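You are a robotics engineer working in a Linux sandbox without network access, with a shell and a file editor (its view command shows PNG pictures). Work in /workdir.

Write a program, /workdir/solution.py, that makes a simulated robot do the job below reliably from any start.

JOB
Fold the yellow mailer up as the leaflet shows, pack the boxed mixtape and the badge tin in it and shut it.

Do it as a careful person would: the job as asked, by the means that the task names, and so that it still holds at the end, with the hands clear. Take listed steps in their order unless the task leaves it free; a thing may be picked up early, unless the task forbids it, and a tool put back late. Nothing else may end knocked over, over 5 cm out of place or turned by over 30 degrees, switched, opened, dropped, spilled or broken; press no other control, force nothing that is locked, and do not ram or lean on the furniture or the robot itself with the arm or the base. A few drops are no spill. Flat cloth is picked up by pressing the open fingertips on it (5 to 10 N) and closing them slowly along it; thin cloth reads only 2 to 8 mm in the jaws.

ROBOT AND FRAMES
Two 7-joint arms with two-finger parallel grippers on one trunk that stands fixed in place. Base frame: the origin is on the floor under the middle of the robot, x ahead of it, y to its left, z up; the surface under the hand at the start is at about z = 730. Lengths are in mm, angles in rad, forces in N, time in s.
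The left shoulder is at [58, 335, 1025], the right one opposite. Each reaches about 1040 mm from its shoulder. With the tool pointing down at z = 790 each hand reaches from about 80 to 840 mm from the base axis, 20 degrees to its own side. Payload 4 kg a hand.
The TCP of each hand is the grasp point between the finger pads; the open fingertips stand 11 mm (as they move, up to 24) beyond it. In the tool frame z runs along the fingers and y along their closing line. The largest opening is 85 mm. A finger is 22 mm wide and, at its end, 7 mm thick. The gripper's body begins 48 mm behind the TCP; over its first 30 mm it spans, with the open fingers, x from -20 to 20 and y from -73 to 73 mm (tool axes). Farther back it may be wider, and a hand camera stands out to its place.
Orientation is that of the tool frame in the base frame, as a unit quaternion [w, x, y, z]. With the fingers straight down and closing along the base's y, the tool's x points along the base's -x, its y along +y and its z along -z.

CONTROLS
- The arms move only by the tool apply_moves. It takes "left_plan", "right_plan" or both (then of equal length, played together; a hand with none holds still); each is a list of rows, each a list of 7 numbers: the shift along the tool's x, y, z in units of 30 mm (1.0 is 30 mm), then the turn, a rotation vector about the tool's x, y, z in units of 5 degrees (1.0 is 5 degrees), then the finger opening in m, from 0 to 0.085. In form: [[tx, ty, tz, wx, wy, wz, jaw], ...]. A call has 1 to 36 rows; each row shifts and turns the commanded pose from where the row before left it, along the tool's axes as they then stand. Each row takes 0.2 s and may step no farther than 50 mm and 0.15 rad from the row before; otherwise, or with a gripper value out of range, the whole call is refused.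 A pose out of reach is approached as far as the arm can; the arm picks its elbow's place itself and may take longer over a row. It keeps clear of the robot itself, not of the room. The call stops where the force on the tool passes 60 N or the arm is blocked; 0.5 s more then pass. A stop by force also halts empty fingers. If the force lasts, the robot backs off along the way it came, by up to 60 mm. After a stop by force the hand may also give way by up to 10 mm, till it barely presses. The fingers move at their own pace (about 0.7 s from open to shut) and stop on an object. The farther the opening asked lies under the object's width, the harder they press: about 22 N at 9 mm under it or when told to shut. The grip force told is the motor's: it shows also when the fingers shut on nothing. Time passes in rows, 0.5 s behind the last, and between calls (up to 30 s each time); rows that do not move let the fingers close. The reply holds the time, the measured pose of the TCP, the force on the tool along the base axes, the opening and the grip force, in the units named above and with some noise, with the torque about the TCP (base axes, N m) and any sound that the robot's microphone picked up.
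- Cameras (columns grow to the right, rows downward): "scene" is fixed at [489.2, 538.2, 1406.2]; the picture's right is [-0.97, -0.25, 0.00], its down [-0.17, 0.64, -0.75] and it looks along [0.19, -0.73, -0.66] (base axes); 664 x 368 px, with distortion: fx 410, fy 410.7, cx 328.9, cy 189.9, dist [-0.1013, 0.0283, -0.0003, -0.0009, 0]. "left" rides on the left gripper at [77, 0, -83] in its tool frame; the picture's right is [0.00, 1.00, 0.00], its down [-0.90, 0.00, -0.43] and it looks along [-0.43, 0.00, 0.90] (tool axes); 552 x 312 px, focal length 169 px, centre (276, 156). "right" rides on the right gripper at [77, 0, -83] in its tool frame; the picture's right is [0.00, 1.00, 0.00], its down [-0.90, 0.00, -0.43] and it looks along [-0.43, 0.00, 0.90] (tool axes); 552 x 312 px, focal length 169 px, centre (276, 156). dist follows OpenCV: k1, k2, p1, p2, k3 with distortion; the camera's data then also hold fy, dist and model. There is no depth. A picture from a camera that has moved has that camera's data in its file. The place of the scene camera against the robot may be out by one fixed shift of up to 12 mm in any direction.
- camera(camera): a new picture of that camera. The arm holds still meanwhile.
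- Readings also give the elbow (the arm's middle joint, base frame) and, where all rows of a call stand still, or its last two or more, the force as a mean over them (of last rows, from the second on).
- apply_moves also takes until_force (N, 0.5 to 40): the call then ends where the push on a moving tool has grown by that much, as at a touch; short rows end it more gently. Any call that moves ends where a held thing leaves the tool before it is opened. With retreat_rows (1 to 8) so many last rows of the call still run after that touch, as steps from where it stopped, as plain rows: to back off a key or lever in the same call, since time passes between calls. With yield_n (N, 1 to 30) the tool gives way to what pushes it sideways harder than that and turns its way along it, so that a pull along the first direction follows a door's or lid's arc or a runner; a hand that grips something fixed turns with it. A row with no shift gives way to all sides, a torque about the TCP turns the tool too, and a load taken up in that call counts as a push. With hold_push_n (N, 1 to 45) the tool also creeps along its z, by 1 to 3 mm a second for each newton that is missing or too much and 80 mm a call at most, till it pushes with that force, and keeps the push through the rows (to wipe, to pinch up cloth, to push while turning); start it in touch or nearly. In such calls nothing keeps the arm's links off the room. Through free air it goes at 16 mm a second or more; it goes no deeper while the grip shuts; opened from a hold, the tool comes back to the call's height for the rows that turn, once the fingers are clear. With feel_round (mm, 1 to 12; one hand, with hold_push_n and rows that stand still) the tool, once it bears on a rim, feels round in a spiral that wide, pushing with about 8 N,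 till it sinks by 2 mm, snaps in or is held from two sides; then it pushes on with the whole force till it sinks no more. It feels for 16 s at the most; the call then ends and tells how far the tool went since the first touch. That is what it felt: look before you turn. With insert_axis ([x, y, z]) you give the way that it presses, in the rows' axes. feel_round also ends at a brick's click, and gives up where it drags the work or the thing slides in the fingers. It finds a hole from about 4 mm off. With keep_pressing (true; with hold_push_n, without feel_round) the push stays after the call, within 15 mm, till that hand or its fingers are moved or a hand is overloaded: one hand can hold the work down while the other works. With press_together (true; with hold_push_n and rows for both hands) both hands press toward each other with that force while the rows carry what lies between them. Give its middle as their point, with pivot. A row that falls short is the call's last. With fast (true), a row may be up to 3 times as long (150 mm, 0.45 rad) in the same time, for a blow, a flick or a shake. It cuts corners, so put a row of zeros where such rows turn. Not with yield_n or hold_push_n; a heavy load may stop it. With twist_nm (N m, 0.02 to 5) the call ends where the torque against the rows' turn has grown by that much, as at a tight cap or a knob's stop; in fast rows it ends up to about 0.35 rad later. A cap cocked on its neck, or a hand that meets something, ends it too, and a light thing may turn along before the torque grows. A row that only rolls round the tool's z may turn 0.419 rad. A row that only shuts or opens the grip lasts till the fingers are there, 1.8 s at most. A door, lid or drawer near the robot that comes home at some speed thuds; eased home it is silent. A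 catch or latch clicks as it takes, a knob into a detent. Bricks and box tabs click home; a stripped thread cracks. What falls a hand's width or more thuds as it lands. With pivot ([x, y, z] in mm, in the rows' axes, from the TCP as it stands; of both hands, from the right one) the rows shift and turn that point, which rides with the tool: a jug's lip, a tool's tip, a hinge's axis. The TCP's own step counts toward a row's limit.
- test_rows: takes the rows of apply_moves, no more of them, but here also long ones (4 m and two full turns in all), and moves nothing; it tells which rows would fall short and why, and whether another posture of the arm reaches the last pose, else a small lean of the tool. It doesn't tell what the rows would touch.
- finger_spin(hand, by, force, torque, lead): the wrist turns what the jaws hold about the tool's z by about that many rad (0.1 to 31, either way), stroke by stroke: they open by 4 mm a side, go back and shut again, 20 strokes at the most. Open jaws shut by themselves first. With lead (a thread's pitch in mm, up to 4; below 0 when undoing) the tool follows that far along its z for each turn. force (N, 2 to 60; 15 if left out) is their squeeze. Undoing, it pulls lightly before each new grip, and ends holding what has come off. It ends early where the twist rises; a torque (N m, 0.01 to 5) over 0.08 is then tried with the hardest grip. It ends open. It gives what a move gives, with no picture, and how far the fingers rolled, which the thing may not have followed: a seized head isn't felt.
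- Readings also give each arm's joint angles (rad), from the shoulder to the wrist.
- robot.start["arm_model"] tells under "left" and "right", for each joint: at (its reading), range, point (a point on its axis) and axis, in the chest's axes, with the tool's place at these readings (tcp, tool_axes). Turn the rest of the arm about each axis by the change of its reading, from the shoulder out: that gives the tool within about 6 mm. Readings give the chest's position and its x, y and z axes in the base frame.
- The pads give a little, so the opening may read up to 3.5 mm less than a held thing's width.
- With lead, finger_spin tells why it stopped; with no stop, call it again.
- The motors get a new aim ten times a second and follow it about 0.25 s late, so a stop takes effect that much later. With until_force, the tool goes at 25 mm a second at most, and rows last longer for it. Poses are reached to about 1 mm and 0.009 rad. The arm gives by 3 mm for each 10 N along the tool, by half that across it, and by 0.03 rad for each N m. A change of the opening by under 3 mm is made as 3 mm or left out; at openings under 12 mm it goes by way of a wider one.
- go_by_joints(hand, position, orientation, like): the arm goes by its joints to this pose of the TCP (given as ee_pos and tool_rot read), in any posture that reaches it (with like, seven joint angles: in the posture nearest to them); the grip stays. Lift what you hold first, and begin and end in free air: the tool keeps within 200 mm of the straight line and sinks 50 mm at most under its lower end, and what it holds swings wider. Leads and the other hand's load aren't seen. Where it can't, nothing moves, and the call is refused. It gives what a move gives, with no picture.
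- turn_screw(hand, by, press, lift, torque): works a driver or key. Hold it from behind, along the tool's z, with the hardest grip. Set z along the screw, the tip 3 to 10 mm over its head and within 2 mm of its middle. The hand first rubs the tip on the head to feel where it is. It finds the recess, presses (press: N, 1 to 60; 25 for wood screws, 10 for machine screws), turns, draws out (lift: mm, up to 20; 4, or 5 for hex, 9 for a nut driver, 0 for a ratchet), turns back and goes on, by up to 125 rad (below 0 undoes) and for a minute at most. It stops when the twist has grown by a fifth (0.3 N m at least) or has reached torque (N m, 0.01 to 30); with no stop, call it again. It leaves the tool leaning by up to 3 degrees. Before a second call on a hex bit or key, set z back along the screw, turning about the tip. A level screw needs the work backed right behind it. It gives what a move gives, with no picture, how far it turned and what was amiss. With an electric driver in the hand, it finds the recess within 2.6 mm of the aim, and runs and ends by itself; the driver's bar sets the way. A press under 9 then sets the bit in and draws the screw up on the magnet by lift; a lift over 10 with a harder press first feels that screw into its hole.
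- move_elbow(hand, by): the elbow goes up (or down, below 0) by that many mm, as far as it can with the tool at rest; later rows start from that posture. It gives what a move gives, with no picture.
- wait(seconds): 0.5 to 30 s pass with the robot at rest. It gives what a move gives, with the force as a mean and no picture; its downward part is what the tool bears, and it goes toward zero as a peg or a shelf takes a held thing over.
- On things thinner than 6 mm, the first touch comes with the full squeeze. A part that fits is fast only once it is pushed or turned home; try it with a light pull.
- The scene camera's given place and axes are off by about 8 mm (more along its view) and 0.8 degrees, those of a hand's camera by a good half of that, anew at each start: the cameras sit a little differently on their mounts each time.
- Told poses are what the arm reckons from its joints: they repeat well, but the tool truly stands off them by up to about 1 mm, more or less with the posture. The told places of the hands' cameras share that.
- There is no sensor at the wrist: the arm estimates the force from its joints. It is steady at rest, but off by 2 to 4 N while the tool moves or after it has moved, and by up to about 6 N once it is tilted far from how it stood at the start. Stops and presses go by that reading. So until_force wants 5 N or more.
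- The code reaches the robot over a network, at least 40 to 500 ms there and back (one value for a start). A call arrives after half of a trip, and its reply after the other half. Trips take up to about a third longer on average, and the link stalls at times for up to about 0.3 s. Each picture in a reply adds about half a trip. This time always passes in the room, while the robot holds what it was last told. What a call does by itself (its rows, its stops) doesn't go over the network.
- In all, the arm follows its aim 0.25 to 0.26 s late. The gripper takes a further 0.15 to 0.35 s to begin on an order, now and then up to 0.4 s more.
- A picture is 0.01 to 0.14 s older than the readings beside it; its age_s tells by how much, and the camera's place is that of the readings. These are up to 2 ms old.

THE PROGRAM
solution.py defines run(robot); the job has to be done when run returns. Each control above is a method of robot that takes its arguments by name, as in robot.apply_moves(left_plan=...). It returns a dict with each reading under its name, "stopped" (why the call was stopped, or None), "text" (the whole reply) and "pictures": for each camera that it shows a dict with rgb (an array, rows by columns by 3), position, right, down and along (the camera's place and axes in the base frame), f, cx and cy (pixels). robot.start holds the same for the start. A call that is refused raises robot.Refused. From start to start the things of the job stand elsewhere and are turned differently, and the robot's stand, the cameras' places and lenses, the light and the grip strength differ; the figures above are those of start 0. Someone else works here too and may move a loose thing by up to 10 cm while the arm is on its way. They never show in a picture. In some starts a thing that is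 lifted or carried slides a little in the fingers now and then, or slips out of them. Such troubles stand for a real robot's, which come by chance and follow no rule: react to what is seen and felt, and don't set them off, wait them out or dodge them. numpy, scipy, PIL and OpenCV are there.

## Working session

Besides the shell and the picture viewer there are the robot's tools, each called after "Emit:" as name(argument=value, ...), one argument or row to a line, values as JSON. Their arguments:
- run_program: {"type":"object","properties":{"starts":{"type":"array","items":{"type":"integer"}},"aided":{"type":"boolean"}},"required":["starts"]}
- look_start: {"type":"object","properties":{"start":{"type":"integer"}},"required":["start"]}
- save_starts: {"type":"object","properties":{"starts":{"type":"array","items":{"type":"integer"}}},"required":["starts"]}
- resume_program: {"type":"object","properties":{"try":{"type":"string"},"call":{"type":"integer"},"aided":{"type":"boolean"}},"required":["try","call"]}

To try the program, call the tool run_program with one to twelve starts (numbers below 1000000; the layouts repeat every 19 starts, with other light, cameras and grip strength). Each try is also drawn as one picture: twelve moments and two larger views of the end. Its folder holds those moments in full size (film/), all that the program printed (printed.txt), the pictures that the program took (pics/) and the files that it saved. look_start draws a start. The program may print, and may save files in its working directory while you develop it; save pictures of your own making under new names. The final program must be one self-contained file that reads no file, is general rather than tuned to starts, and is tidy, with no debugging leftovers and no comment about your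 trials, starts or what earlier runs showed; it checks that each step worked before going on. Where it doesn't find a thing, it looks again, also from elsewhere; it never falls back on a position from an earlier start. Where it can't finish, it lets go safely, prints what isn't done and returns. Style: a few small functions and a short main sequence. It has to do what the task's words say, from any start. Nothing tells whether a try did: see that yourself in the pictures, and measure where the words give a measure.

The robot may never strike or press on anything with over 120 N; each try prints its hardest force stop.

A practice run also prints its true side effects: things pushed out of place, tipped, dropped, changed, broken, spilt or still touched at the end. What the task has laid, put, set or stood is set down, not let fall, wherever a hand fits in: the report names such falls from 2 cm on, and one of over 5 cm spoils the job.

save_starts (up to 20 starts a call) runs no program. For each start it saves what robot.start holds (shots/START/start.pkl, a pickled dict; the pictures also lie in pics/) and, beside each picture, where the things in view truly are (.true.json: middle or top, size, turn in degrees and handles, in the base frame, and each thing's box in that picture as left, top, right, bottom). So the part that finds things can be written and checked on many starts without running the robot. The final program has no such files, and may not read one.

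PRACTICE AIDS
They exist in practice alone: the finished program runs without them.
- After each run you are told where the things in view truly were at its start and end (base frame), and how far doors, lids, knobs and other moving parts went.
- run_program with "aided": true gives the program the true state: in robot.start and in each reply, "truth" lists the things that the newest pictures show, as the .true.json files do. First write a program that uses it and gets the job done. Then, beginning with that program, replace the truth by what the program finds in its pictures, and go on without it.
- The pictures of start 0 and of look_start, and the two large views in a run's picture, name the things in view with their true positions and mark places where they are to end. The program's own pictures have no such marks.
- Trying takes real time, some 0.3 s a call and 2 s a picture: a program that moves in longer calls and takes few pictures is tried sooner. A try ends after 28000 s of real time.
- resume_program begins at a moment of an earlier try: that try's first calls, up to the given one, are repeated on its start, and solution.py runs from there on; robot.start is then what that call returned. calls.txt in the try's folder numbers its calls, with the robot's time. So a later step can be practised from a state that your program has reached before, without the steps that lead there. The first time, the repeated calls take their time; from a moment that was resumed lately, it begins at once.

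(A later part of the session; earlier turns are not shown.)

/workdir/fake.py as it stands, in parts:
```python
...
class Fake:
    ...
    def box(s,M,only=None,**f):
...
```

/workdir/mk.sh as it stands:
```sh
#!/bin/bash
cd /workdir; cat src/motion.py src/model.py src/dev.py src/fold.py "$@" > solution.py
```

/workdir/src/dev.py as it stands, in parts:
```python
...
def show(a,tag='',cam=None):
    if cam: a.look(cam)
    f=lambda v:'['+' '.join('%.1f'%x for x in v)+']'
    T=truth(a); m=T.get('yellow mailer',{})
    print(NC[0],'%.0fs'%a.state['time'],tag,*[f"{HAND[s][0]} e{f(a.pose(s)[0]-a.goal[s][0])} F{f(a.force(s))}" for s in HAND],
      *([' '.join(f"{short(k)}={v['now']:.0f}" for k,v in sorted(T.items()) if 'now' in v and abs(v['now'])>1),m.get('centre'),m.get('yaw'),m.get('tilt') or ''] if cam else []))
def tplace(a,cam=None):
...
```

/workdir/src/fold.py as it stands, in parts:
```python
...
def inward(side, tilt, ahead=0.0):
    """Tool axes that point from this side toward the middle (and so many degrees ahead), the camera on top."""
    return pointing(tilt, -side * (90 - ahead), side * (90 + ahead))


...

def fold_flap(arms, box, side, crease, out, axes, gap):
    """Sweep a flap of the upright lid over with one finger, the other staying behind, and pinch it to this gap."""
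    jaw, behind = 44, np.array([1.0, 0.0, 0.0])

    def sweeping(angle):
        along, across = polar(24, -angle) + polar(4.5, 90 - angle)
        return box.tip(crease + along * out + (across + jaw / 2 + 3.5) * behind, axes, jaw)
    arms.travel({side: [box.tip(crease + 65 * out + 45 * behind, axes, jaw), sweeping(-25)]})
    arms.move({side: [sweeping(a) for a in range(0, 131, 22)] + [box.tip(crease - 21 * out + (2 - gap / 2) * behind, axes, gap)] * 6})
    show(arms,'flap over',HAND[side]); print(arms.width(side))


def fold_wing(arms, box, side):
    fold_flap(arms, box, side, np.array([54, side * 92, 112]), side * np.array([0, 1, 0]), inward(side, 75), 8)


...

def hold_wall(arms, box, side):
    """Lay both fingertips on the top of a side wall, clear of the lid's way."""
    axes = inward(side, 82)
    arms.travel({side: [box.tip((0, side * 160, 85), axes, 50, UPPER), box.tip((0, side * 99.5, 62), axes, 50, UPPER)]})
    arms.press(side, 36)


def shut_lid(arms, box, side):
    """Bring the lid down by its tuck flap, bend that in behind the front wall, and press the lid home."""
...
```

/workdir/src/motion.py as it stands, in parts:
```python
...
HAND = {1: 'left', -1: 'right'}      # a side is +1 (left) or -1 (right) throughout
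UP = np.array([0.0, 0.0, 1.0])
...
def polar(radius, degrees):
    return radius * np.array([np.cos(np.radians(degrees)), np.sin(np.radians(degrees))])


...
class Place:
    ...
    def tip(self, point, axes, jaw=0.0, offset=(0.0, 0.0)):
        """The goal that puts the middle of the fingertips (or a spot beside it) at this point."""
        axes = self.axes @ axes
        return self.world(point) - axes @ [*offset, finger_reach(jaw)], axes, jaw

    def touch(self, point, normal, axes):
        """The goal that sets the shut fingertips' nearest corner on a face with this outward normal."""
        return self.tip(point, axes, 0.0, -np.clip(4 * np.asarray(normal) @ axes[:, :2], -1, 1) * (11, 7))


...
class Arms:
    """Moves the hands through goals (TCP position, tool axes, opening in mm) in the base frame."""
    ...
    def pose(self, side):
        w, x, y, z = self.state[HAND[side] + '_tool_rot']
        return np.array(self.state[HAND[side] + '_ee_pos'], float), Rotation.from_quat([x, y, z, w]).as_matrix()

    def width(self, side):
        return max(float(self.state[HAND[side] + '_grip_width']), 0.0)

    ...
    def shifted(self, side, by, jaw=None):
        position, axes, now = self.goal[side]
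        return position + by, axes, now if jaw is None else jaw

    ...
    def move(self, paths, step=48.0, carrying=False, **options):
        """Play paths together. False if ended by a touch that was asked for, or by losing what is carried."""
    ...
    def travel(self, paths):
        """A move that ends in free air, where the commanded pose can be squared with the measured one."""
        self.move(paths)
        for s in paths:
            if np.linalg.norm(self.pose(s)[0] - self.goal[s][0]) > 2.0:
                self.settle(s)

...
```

View /workdir/v/a.png

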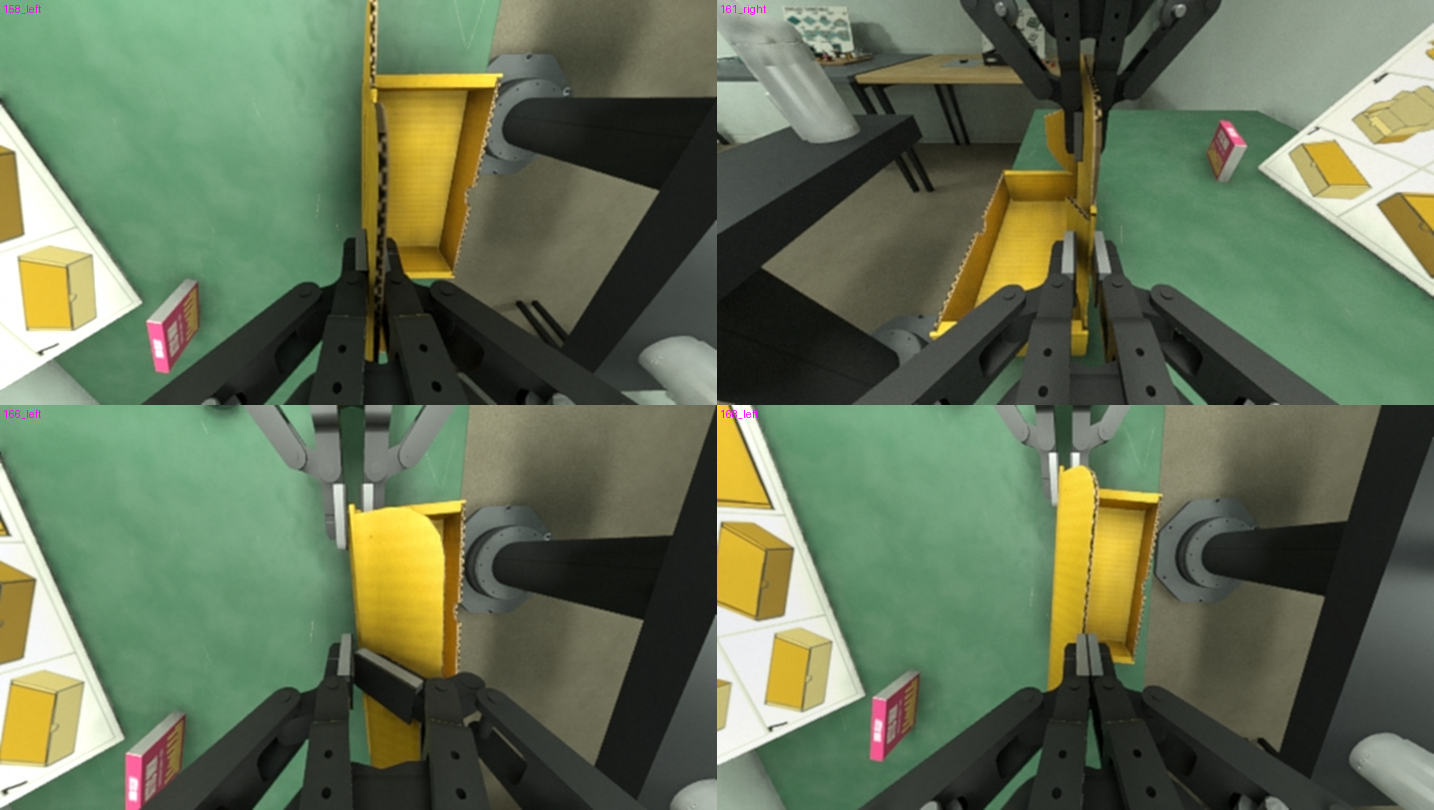

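```bash
cd /workdir; python - <<'E'
s=open('src/fold.py').read()
i=s.index('def fold_flap'); j=s.index('def hold_wall')
s=s[:i]+'''def fold_wing(arms, box, side, gap):
    """Sweep the wing over with one finger, the other staying behind the lid, and pinch it to this gap."""
    axes, jaw = inward(side, 75), 44

    def behind(angle):
        y, x = polar(24, -angle) + polar(4.5, 90 - angle)
        return box.tip((54 + x + jaw / 2 + 3.5, side * (92 + y), 112), axes, jaw)
    arms.travel({side: [box.tip((100, side * 160, 112), axes, jaw), behind(-25)]})
    arms.move({side: [behind(a) for a in range(0, 141, 20)] + [box.tip((51, side * 68, 112), axes, gap)] * 6})
    show(arms,'wing over',HAND[side]); print(arms.width(side))


def leave_wing(arms, box, side):
    axes = inward(side, 75)
    arms.travel({side: [box.tip((48, side * 70, 112), axes, 30)] * 3 + [box.tip((45, side * 160, 125), axes, 50)]})
    show(arms,'wing rest',HAND[side])


def fold_tuck(arms, box, side):
    axes = inward(side, 10)

    def behind(angle, into=0.0):
        normal = polar(1.0, angle)
        x, z = polar(30, 90 + angle) + (1.5 - into) * normal
        return box.touch((53 + x, -side * 35, 153.5 + z), (normal[0], 0, normal[1]), axes)
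    arms.travel({side: [arms.shifted(side, 0 * UP, 30)] * 3 + [arms.shifted(side, 75 * UP, 30),
                        box.tip((75, -side * 35, 208), axes), behind(0, -10)]})
    arms.move({side: [behind(a, 1 + a / 40) for a in (*range(0, 141, 20), 140, 140)]}, step=14)
    show(arms,'tuck over',HAND[side])
    arms.travel({side: [behind(a) for a in (120, 100, 80, 60)] + [box.tip((30, 0, 205), axes)]})
    show(arms,'tuck rest',HAND[side])


'''+s[j:]
open('src/fold.py','w').write(s)
E
cat > t7.py <<'E'
def run(robot):
    a=Arms(robot); M=tplace(a); a.goal[-1]=(*a.pose(-1),0.0); a.goal[1]=(*a.pose(1),0.0)
    steps(a,M)
def steps(a,M):
    fold_wing(a,M,-1,0); fold_tuck(a,M,1); leave_wing(a,M,-1)
    if 'truth' in a.state: M=tplace(a)
    hold_wall(a,M,-1); shut_lid(a,M,1)
E
./mk.sh t7.py;  python fake.py "
M=Place(554,0,730,0); a.travel({-1:[M.tip((56,-260,216),inward(-1,0))]}); grip_lid(a,M,1); a.state.pop('truth',0); steps(a,M)"
```

```text
0.0
0.0
7 fold_tuck 422 {'hands': 18.7}
time 43.2 calls 20
```

Emit:
resume_program(
  try="runs/032_start4",
  call=119,
  aided=true,
)

```text
start 4: the program ran to its end; ended at 222 s after 28 calls; force stops 0; side effects: tape mailer right roll is still touched; picture: runs/037_start4/film.png
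truly, at the start (base frame, mm): yellow mailer middle [619.0, -1.0, 731.0], turned -93.0 degrees; boxed mixtape middle [876.0, 204.0, 764.0], turned -106.0 degrees; yellow mailer inside top [623.0, -2.0, 733.0], turned -93.0 degrees; badge tin middle [735.0, -231.0, 740.0], turned -75.0 degrees; yellow mailer left front ear middle [549.0, 125.0, 731.0], turned to -0.0 degrees (shut 90.0, open 0.0); yellow mailer right front ear middle [538.0, -120.0, 731.0], turned to -0.0 degrees (shut 90.0, open 0.0); yellow mailer left inner wall middle [627.0, 182.0, 731.0], turned to 0.0 degrees (shut 90.0, open 0.0); yellow mailer left wall top middle [626.0, 154.0, 731.0], turned to 0.0 degrees (shut 90.0, open 0.0); yellow mailer right inner wall middle [610.0, -184.0, 731.0], turned to 0.0 degrees (shut 90.0, open 0.0); yellow mailer left outer wall middle [624.0, 127.0, 731.0], turned to 0.0 degrees (shut 90.0, open 0.0); yellow mailer right wall top middle [612.0, -157.0, 731.0], turned to 0.0 degrees (shut 90.0, open 0.0); yellow mailer right outer wall middle [613.0, -129.0, 731.0], turned to 0.0 degrees (shut 90.0, open 0.0); yellow mailer front wall middle [542.0, 2.0, 731.0], turned to 0.0 degrees (shut 90.0, open 0.0); yellow mailer left back ear middle [700.0, 118.0, 731.0], turned to 0.0 degrees (shut 90.0, open 0.0); yellow mailer right back ear middle [689.0, -127.0, 731.0], turned to 0.0 degrees (shut 90.0, open 0.0); yellow mailer back wall middle [696.0, -5.0, 731.0], turned to -0.0 degrees (shut 90.0, open 0.0)
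truly, at the end (base frame, mm): yellow mailer middle [556.0, 11.0, 731.0], turned -89.0 degrees; boxed mixtape middle [876.0, 204.0, 764.0], turned -106.0 degrees; yellow mailer inside top [560.0, 11.0, 733.0], turned -89.0 degrees; badge tin middle [735.0, -231.0, 740.0], turned -75.0 degrees; yellow mailer right wall top middle [558.0, -88.0, 780.0], turned to 93.9 degrees (shut 90.0, open 0.0); yellow mailer right outer wall middle [558.0, -92.0, 756.0], turned to 90.5 degrees (shut 90.0, open 0.0); yellow mailer right inner wall middle [558.0, -85.0, 756.0], turned to 86.3 degrees (shut 90.0, open 0.0); yellow mailer right lid wing middle [592.0, -77.0, 833.0], turned to 102.5 degrees (shut 90.0, open 0.0); yellow mailer tuck flap middle [588.0, 11.0, 889.0], turned to 70.2 degrees (shut 90.0, open 0.0); yellow mailer lid middle [608.0, 12.0, 831.0], turned to -0.5 degrees (shut 90.0, open 0.0); yellow mailer front wall middle [504.0, 11.0, 756.0], turned to 89.5 degrees (shut 90.0, open 0.0); yellow mailer left lid wing middle [589.0, 103.0, 833.0], turned to 90.7 degrees (shut 90.0, open 0.0); yellow mailer back wall middle [608.0, 12.0, 756.0], turned to 90.7 degrees (shut 90.0, open 0.0); yellow mailer left wall top middle [555.0, 111.0, 780.0], turned to 92.3 degrees (shut 90.0, open 0.0); yellow mailer left inner wall middle [555.0, 108.0, 756.0], turned to 86.9 degrees (shut 90.0, open 0.0); yellow mailer left outer wall middle [555.0, 115.0, 756.0], turned to 89.4 degrees (shut 90.0, open 0.0)
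truly, parts that move: yellow mailer left front ear turns from 90 (shut) to 0 (open) degrees: -0 at the start, -0 to -0 on the way, -0 at the end; yellow mailer right front ear turns from 90 (shut) to 0 (open) degrees: -0 at the start, -0 to -0 on the way, -0 at the end; yellow mailer left inner wall turns from 90 (shut) to 0 (open) degrees: 0 at the start, 0 to 86.9 on the way, 86.9 at the end; yellow mailer left wall top turns from 90 (shut) to 0 (open) degrees: 0 at the start, 0 to 92.3 on the way, 92.3 at the end; yellow mailer right inner wall turns from 90 (shut) to 0 (open) degrees: 0 at the start, 0 to 86.4 on the way, 86.3 at the end; yellow mailer left outer wall turns from 90 (shut) to 0 (open) degrees: 0 at the start, 0 to 89.4 on the way, 89.4 at the end; yellow mailer right wall top turns from 90 (shut) to 0 (open) degrees: 0 at the start, 0 to 93.9 on the way, 93.9 at the end; yellow mailer right outer wall turns from 90 (shut) to 0 (open) degrees: 0 at the start, 0 to 90.5 on the way, 90.5 at the end
.5 1.7 0.2] F[-0.7 1.9 1.1] r e[0.9 -2.3 -0.5] F[2.2 -1.7 -0.1] back=90 front=89 Linner=87 Lwing=91 Louter=89 Lwall top=92 Rinner=86 Rwing=172 Router=89 Rwall top=93 [554.0, 2.0, 732.0] -91.0 
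5.6
6 197s tuck over l e[-0.4 -1.1 4.7] F[-3.7 -1.1 7.1] r e[0.5 0.2 -0.7] F[2.5 4.1 0.5] back=90 front=89 Linner=87 Lwing=91 Louter=89 Lwall top=92 lid=1 Rinner=86 Rwing=172 Router=89 Rwall top=93 tuck flap=136 [553.0, 5.0, 733.0] -91.0 1
8 199s tuck rest l e[0.2 -0.2 0.5] F[1.7 -0.2 -1.2] r e[0.1 -0.2 -0.6] F[0.8 0.4 -0.1] back=90 front=89 Linner=87 Lwing=91 Louter=89 Lwall top=92 Rinner=86 Rwing=172 Router=89 Rwall top=93 tuck flap=70 [553.0, 5.0, 732.0] -91.0 1
10 201s wing rest l e[0.5 -0.5 0.4] F[1.6 0.0 -1.2] r e[0.2 0.5 -0.2] F[1.6 2.5 -0.6] back=90 front=89 Linner=87 Lwing=91 Louter=89 Lwall top=92 Rinner=86 Rwing=103 Router=89 Rwall top=93 tuck flap=70 [555.0, 11.0, 731.0] -89.0 
16 212s (25, 85, 1) l e[-0.4 0.5 -0.2] F[0.5 -0.7 -1.2] r e[0.9 0.9 -0.3] F[0.6 0.3 35.3] back=91 front=90 Linner=87 Lwing=91 Louter=89 Lwall top=92 Rinner=86 Rwing=102 Router=90 Rwall top=94 tuck flap=71 [556.0, 11.0, 731.0] -89.0 
18 214s (48, 99, 3) l e[-0.3 -0.3 0.1] F[-0.8 0.5 0.4] r e[0.9 0.9 -0.3] F[0.6 0.4 35.0] back=91 front=90 Linner=87 Lwing=91 Louter=89 Lwall top=92 Rinner=86 Rwing=102 Router=90 Rwall top=94 tuck flap=70 [556.0, 11.0, 731.0] -89.0 
20 215s (59, 111, 5) l e[-0.5 0.4 0.3] F[-1.0 0.0 1.9] r e[0.9 0.9 -0.3] F[0.5 0.5 34.9] back=91 front=90 Linner=87 Lwing=91 Louter=89 Lwall top=92 Rinner=86 Rwing=102 Router=90 Rwall top=94 tuck flap=70 [556.0, 11.0, 731.0] -89.0 
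22 216s (72, 107, 5) l e[-0.4 -0.0 -0.2] F[-0.6 -0.6 1.1] r e[0.9 0.9 -0.3] F[0.8 0.1 35.3] back=91 front=90 Linner=87 Lwing=91 Louter=89 Lwall top=92 Rinner=86 Rwing=102 Router=90 Rwall top=94 tuck flap=70 [556.0, 11.0, 731.0] -89.0 
24 218s in l e[-0.3 0.8 0.1] F[-2.4 0.8 -1.1] r e[0.8 0.9 -0.3] F[0.8 -0.1 34.8] back=91 front=90 Linner=87 Lwing=91 Louter=89 Lwall top=92 Rinner=86 Rwing=102 Router=90 Rwall top=94 tuck flap=70 [556.0, 11.0, 731.0] -89.0 
26 220s down l e[-0.4 0.3 -0.1] F[-0.2 -0.3 1.1] r e[0.8 0.9 -0.3] F[1.0 0.0 34.6] back=91 front=90 Linner=87 Lwing=91 Louter=89 Lwall top=92 Rinner=86 Rwing=102 Router=90 Rwall top=94 tuck flap=70 [556.0, 11.0, 731.0] -89.0 
28 222s free l e[-0.2 -0.5 -1.4] F[-0.7 0.7 0.9] r e[0.8 0.9 -0.3] F[0.8 0.1 34.8] back=91 front=90 Linner=87 Lwing=91 Louter=89 Lwall top=92 Rinner=86 Rwing=102 Router=90 Rwall top=94 tuck flap=70 [556.0, 11.0, 731.0] -89.0
```

```bash
cd /workdir; ls; cat src/motion.py src/model.py src/dev.py
```

```text
e1.py
e2.py
e3.py
edge.py
fake.py
geo.py
kin.py
lib.py
mk.sh
mont.py
pics
rect.py
runs
shots
solution.py
src
start0
t1.py
t2.py
t3.py
t4.py
t5.py
t6.py
t7.py
v
import re

import cv2
import numpy as np
from scipy.spatial.transform import Rotation

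HAND = {1: 'left', -1: 'right'}      # a side is +1 (left) or -1 (right) throughout
UP = np.array([0.0, 0.0, 1.0])


class Trouble(Exception):
    """A step that could not be done."""


# ---------------------------------------------------------------- poses

def turn(axis, degrees):
    axis = np.asarray(axis, float)
    return Rotation.from_rotvec(axis / np.linalg.norm(axis) * np.radians(degrees)).as_matrix()


def aim(ahead=0.0, left=0.0, spin=0.0):
    """Tool axes: fingers down, spun about the vertical, then leant to point ahead and to the left."""
    return turn([1, 0, 0], left) @ turn([0, 1, 0], -ahead) @ turn(UP, spin) @ np.diag([-1.0, 1.0, -1.0])


def pointing(tilt, heading, spin=0.0):
    """Tool axes: fingers down and spun about the vertical, then tilted to point toward this heading."""
    return turn([*polar(1.0, heading - 90), 0.0], tilt) @ aim(spin=spin)


def polar(radius, degrees):
    return radius * np.array([np.cos(np.radians(degrees)), np.sin(np.radians(degrees))])


def finger_reach(jaw):
    """How far the fingertips stand beyond the TCP at this opening."""
    return np.sqrt(57.5 ** 2 - (jaw / 2 - 5.5) ** 2) - 33.0


def row(start, end):
    """The row of apply_moves that leads from one goal (TCP position, tool axes, opening) to the next."""
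    shift, spin = (end[0] - start[0]) @ start[1], Rotation.from_matrix(start[1].T @ end[1]).as_rotvec()
    return [float(v) for v in (*shift / 30, *np.degrees(spin) / 5, end[2] / 1000)]


class Place:
    """A frame lying on the table: x ahead, y to the left, z up from the table top."""

    def __init__(self, x, y, z, yaw=0.0):
        self.origin, self.yaw, self.axes = np.array([x, y, z], float), yaw, turn(UP, yaw)

    def world(self, points):
        return np.asarray(points, float) @ self.axes.T + self.origin

    def local(self, points):
        return (np.asarray(points, float) - self.origin) @ self.axes

    def tip(self, point, axes, jaw=0.0, offset=(0.0, 0.0)):
        """The goal that puts the middle of the fingertips (or a spot beside it) at this point."""
        axes = self.axes @ axes
        return self.world(point) - axes @ [*offset, finger_reach(jaw)], axes, jaw

    def touch(self, point, normal, axes):
        """The goal that sets the shut fingertips' nearest corner on a face with this outward normal."""
        return self.tip(point, axes, 0.0, -np.clip(4 * np.asarray(normal) @ axes[:, :2], -1, 1) * (11, 7))


# ---------------------------------------------------------------- arms

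class Arms:
    """Moves the hands through goals (TCP position, tool axes, opening in mm) in the base frame."""

    def __init__(self, robot):
        self.robot, self.state = robot, dict(robot.start)
        self.goal = {s: (*self.pose(s), min(self.width(s), 85.0)) for s in HAND}
        self.sounds = []

    def pose(self, side):
        w, x, y, z = self.state[HAND[side] + '_tool_rot']
        return np.array(self.state[HAND[side] + '_ee_pos'], float), Rotation.from_quat([x, y, z, w]).as_matrix()

    def width(self, side):
        return max(float(self.state[HAND[side] + '_grip_width']), 0.0)

    def force(self, side):
        return np.array(self.state[HAND[side] + '_force'], float)

    def tips(self, side):
        position, axes = self.pose(side)
        return position + axes[:, 2] * finger_reach(self.width(side))

    def settle(self, side):
        """Take the measured pose for the commanded one."""
        self.goal[side] = (*self.pose(side), self.goal[side][2])

    def shifted(self, side, by, jaw=None):
        position, axes, now = self.goal[side]
        return position + by, axes, now if jaw is None else jaw

    def call(self, control, **options):
        reply = getattr(self.robot, control)(**options)
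        self.state.update(reply)
        self.sounds += [str(v) for k, v in reply.items() if 'sound' in k or 'heard' in k]
        return reply

    def steps(self, paths, step):
        """Cut paths ({side: goals}, played together) into a list of {side: goal}, each one row from the last."""
        steps = [{s: self.goal[s] for s in paths}]
        for i in range(max(map(len, paths.values()))):
            legs = {}
            for s, path in paths.items():
                (p, axes, _), (q, to_axes, jaw) = steps[-1][s], path[min(i, len(path) - 1)]
                legs[s] = p, axes, q - p, Rotation.from_matrix(axes.T @ to_axes).as_rotvec(), jaw
            n = int(np.ceil(max(max(np.linalg.norm(d) / step, np.linalg.norm(w) / 0.145, 0.5)
                                for _, _, d, w, _ in legs.values())))
            steps += [{s: (p + d * k / n, axes @ Rotation.from_rotvec(w * k / n).as_matrix(), jaw)
                       for s, (p, axes, d, w, jaw) in legs.items()} for k in range(1, n + 1)]
        return steps[1:]

    def move(self, paths, step=48.0, carrying=False, **options):
        """Play paths together. False if ended by a touch that was asked for, or by losing what is carried."""
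        steps = self.steps(paths, step)
        while steps:
            part, plans = steps[:36], {}
            for s in paths:
                goals = [self.goal[s]] + [each[s] for each in part]
                plans[HAND[s] + '_plan'] = [row(a, b) for a, b in zip(goals, goals[1:])]
            reply = self.call('apply_moves', **plans, **options)
            why = reply['stopped'] or ''.join(f'{k}: {v}' for k, v in reply.items() if 'as far as the arm can' in k)
            if not why:
                self.goal.update(part[-1])
                steps = steps[36:]
                continue
            done = min(int((re.findall(r'row (\d+)', why) or [1])[0]), len(part))
            self.goal.update(part[done - 1])
            for s in HAND:
                self.settle(s)
            if 'left the tool' in why and not carrying:      # only a flap that sprang out of the fingers
                rest = steps[done:]
                steps = self.steps({s: [each[s] for each in rest] for s in paths}, step) if rest else []
            elif 'left the tool' in why or 'as much as was asked' in why:
                return False
            else:
                raise Trouble(why)
        return True

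    def travel(self, paths):
        """A move that ends in free air, where the commanded pose can be squared with the measured one."""
        self.move(paths)
        for s in paths:
            if np.linalg.norm(self.pose(s)[0] - self.goal[s][0]) > 2.0:
                self.settle(s)

    def press(self, side, newtons):
        """Come down on what lies just under the hand, and stay pressed on it."""
        if self.move({side: [self.shifted(side, -22 * UP)]}, step=5, until_force=6):
            raise Trouble('nothing under the hand to hold')
        down = [float(v) for v in -self.goal[side][1][2]]
        self.move({side: [self.goal[side]] * 5}, hold_push_n=newtons, keep_pressing=True, insert_axis=down)
        self.settle(side)

    def look(self, camera):
        return self.call('camera', camera=camera)['pictures'][camera]


# ---------------------------------------------------------------- the mailer

def mirrored(half):
    return half + [(x, -y) for x, y in half[::-1]]


def mailer_panels():
    """Name: (parent, a point on the crease, the way out from the crease, outline), all as the blank lies flat.

    The blank's frame has its origin in the middle of the floor, x toward the lid and y to the left."""
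    notch = [(-101.5 + 10 * np.cos(a), 10 * np.sin(a)) for a in np.radians([0, 30, 60, 90])]
    corner = [(228 + 20 * np.sin(a), 67 + 20 * np.cos(a)) for a in np.radians([0, 22, 45, 68, 90])]
    ear = [(55.5, 100), (55.5, 145), (83.5, 145), (97.5, 122), (99.5, 100)]
    wing = [(104, 92), (107, 103), (115, 114), (128, 123), (145, 127), (183, 127), (197, 92)]
    panels = {
        'floor': (None, (0, 0), (1, 0), mirrored([(-52.5, 103.2), (52.5, 103.2)])),
        'front': ('floor', (-52.5, 0), (-1, 0), mirrored(notch + [(-101.5, 100), (-52.5, 100)])),
        'back': ('floor', (52.5, 0), (1, 0), mirrored([(52.5, 100), (101.5, 100)])),
        'lid': ('back', (101.5, 0), (1, 0), mirrored([(101.5, 92), (204.5, 92)])),
        'tuck': ('lid', (204.5, 0), (1, 0), mirrored([(204.5, 87)] + corner)),
    }
    for s in HAND:
        def strip(near, far, half):
            return [(-half, near), (-half, far), (half, far), (half, near)]
        for name, parent, crease, outline in (
                ('outer', 'floor', 103.2, strip(103.2, 152.3, 50)),
                ('top', ('outer', s), 152.3, strip(152.3, 159.2, 50)),
                ('inner', ('top', s), 159.2, strip(159.2, 205.5, 49)),
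                ('front ear', 'front', 100, [(-x, y) for x, y in ear]),
                ('back ear', 'back', 100, ear),
                ('wing', 'lid', 92, wing)):
            panels[name, s] = (parent, (0, s * crease), (0, s), [(x, s * y) for x, y in outline])
    return panels


PANELS = mailer_panels()
CARD = 3.0


def panel_frames(folds):
    """For each panel, the turn and shift that take it from the flat blank to where these folds (degrees) put it."""
    frames = {None: (np.eye(3), np.zeros(3))}
    for name, (parent, crease, out, _) in PANELS.items():
        axes, shift = frames[parent]
        fold, pivot = turn([out[1], -out[0], 0], folds.get(name, 0.0)), np.array([*crease, CARD / 2])
        frames[name] = axes @ fold, shift + axes @ (pivot - fold @ pivot)
    return frames

np.set_printoptions(precision=1, suppress=True, linewidth=160)
KNOWN={'stopped','text','time','chest position','chest axes','truth','pictures','arm_model','taken'}|{h+'_'+k for h in('left','right') for k in ('ee_pos','tool_rot','force','ft_torque','grip_width','grip_force','joint angles','elbow')}
_call=Arms.call
NC=[0]
def _dcall(self,control,**o):
    r=_call(self,control,**o); NC[0]+=1
    odd=[(k,v) for k,v in r.items() if k not in KNOWN and not any(w in k for w in ('joints allow','mean force','so far','still pressing','stopped in'))]
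    if odd: print('  note',NC[0],str(odd)[:250])
    return r
Arms.call=_dcall
def truth(a): return {x['name']:x for x in a.state.get('truth') or []}
def short(k): return k[14:].replace('left ','L').replace('right ','R').replace(' wall','').replace('front ear','Fe').replace('back ear','Be').replace('lid wing','wing')
def show(a,tag='',cam=None):
    if cam: a.look(cam)
    f=lambda v:'['+' '.join('%.1f'%x for x in v)+']'
    T=truth(a); m=T.get('yellow mailer',{})
    print(NC[0],'%.0fs'%a.state['time'],tag,*[f"{HAND[s][0]} e{f(a.pose(s)[0]-a.goal[s][0])} F{f(a.force(s))}" for s in HAND],
      *([' '.join(f"{short(k)}={v['now']:.0f}" for k,v in sorted(T.items()) if 'now' in v and abs(v['now'])>1),m.get('centre'),m.get('yaw'),m.get('tilt') or ''] if cam else []))
def tplace(a,cam=None):
    if cam: a.look(cam)
    T=truth(a); m=T['yellow mailer']; c=np.array(m['centre']); yaw=m['yaw']+90
    if yaw>90: yaw-=180
    piv={'right outer wall':(0,-103.2),'left outer wall':(0,103.2),'front wall':(-52.5,0),'back wall':(52.5,0)}
    A=[(0,0)];B=[c[:2]]
    for k,v in piv.items():
        if 'yellow mailer '+k in T: A.append(v); B.append(T['yellow mailer '+k]['pivot'][:2])
    A=np.array(A,float);B=np.array(B,float); a0=A-A.mean(0); b0=B-B.mean(0)
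    w=3000.; r=np.radians(yaw)
    th=np.arctan2((a0[:,0]*b0[:,1]-a0[:,1]*b0[:,0]).sum()+w*np.sin(r),(a0*b0).sum()+w*np.cos(r))
    o=B.mean(0)-turn(UP,np.degrees(th))[:2,:2]@A.mean(0)
    return Place(o[0],o[1],730,np.degrees(th))
```

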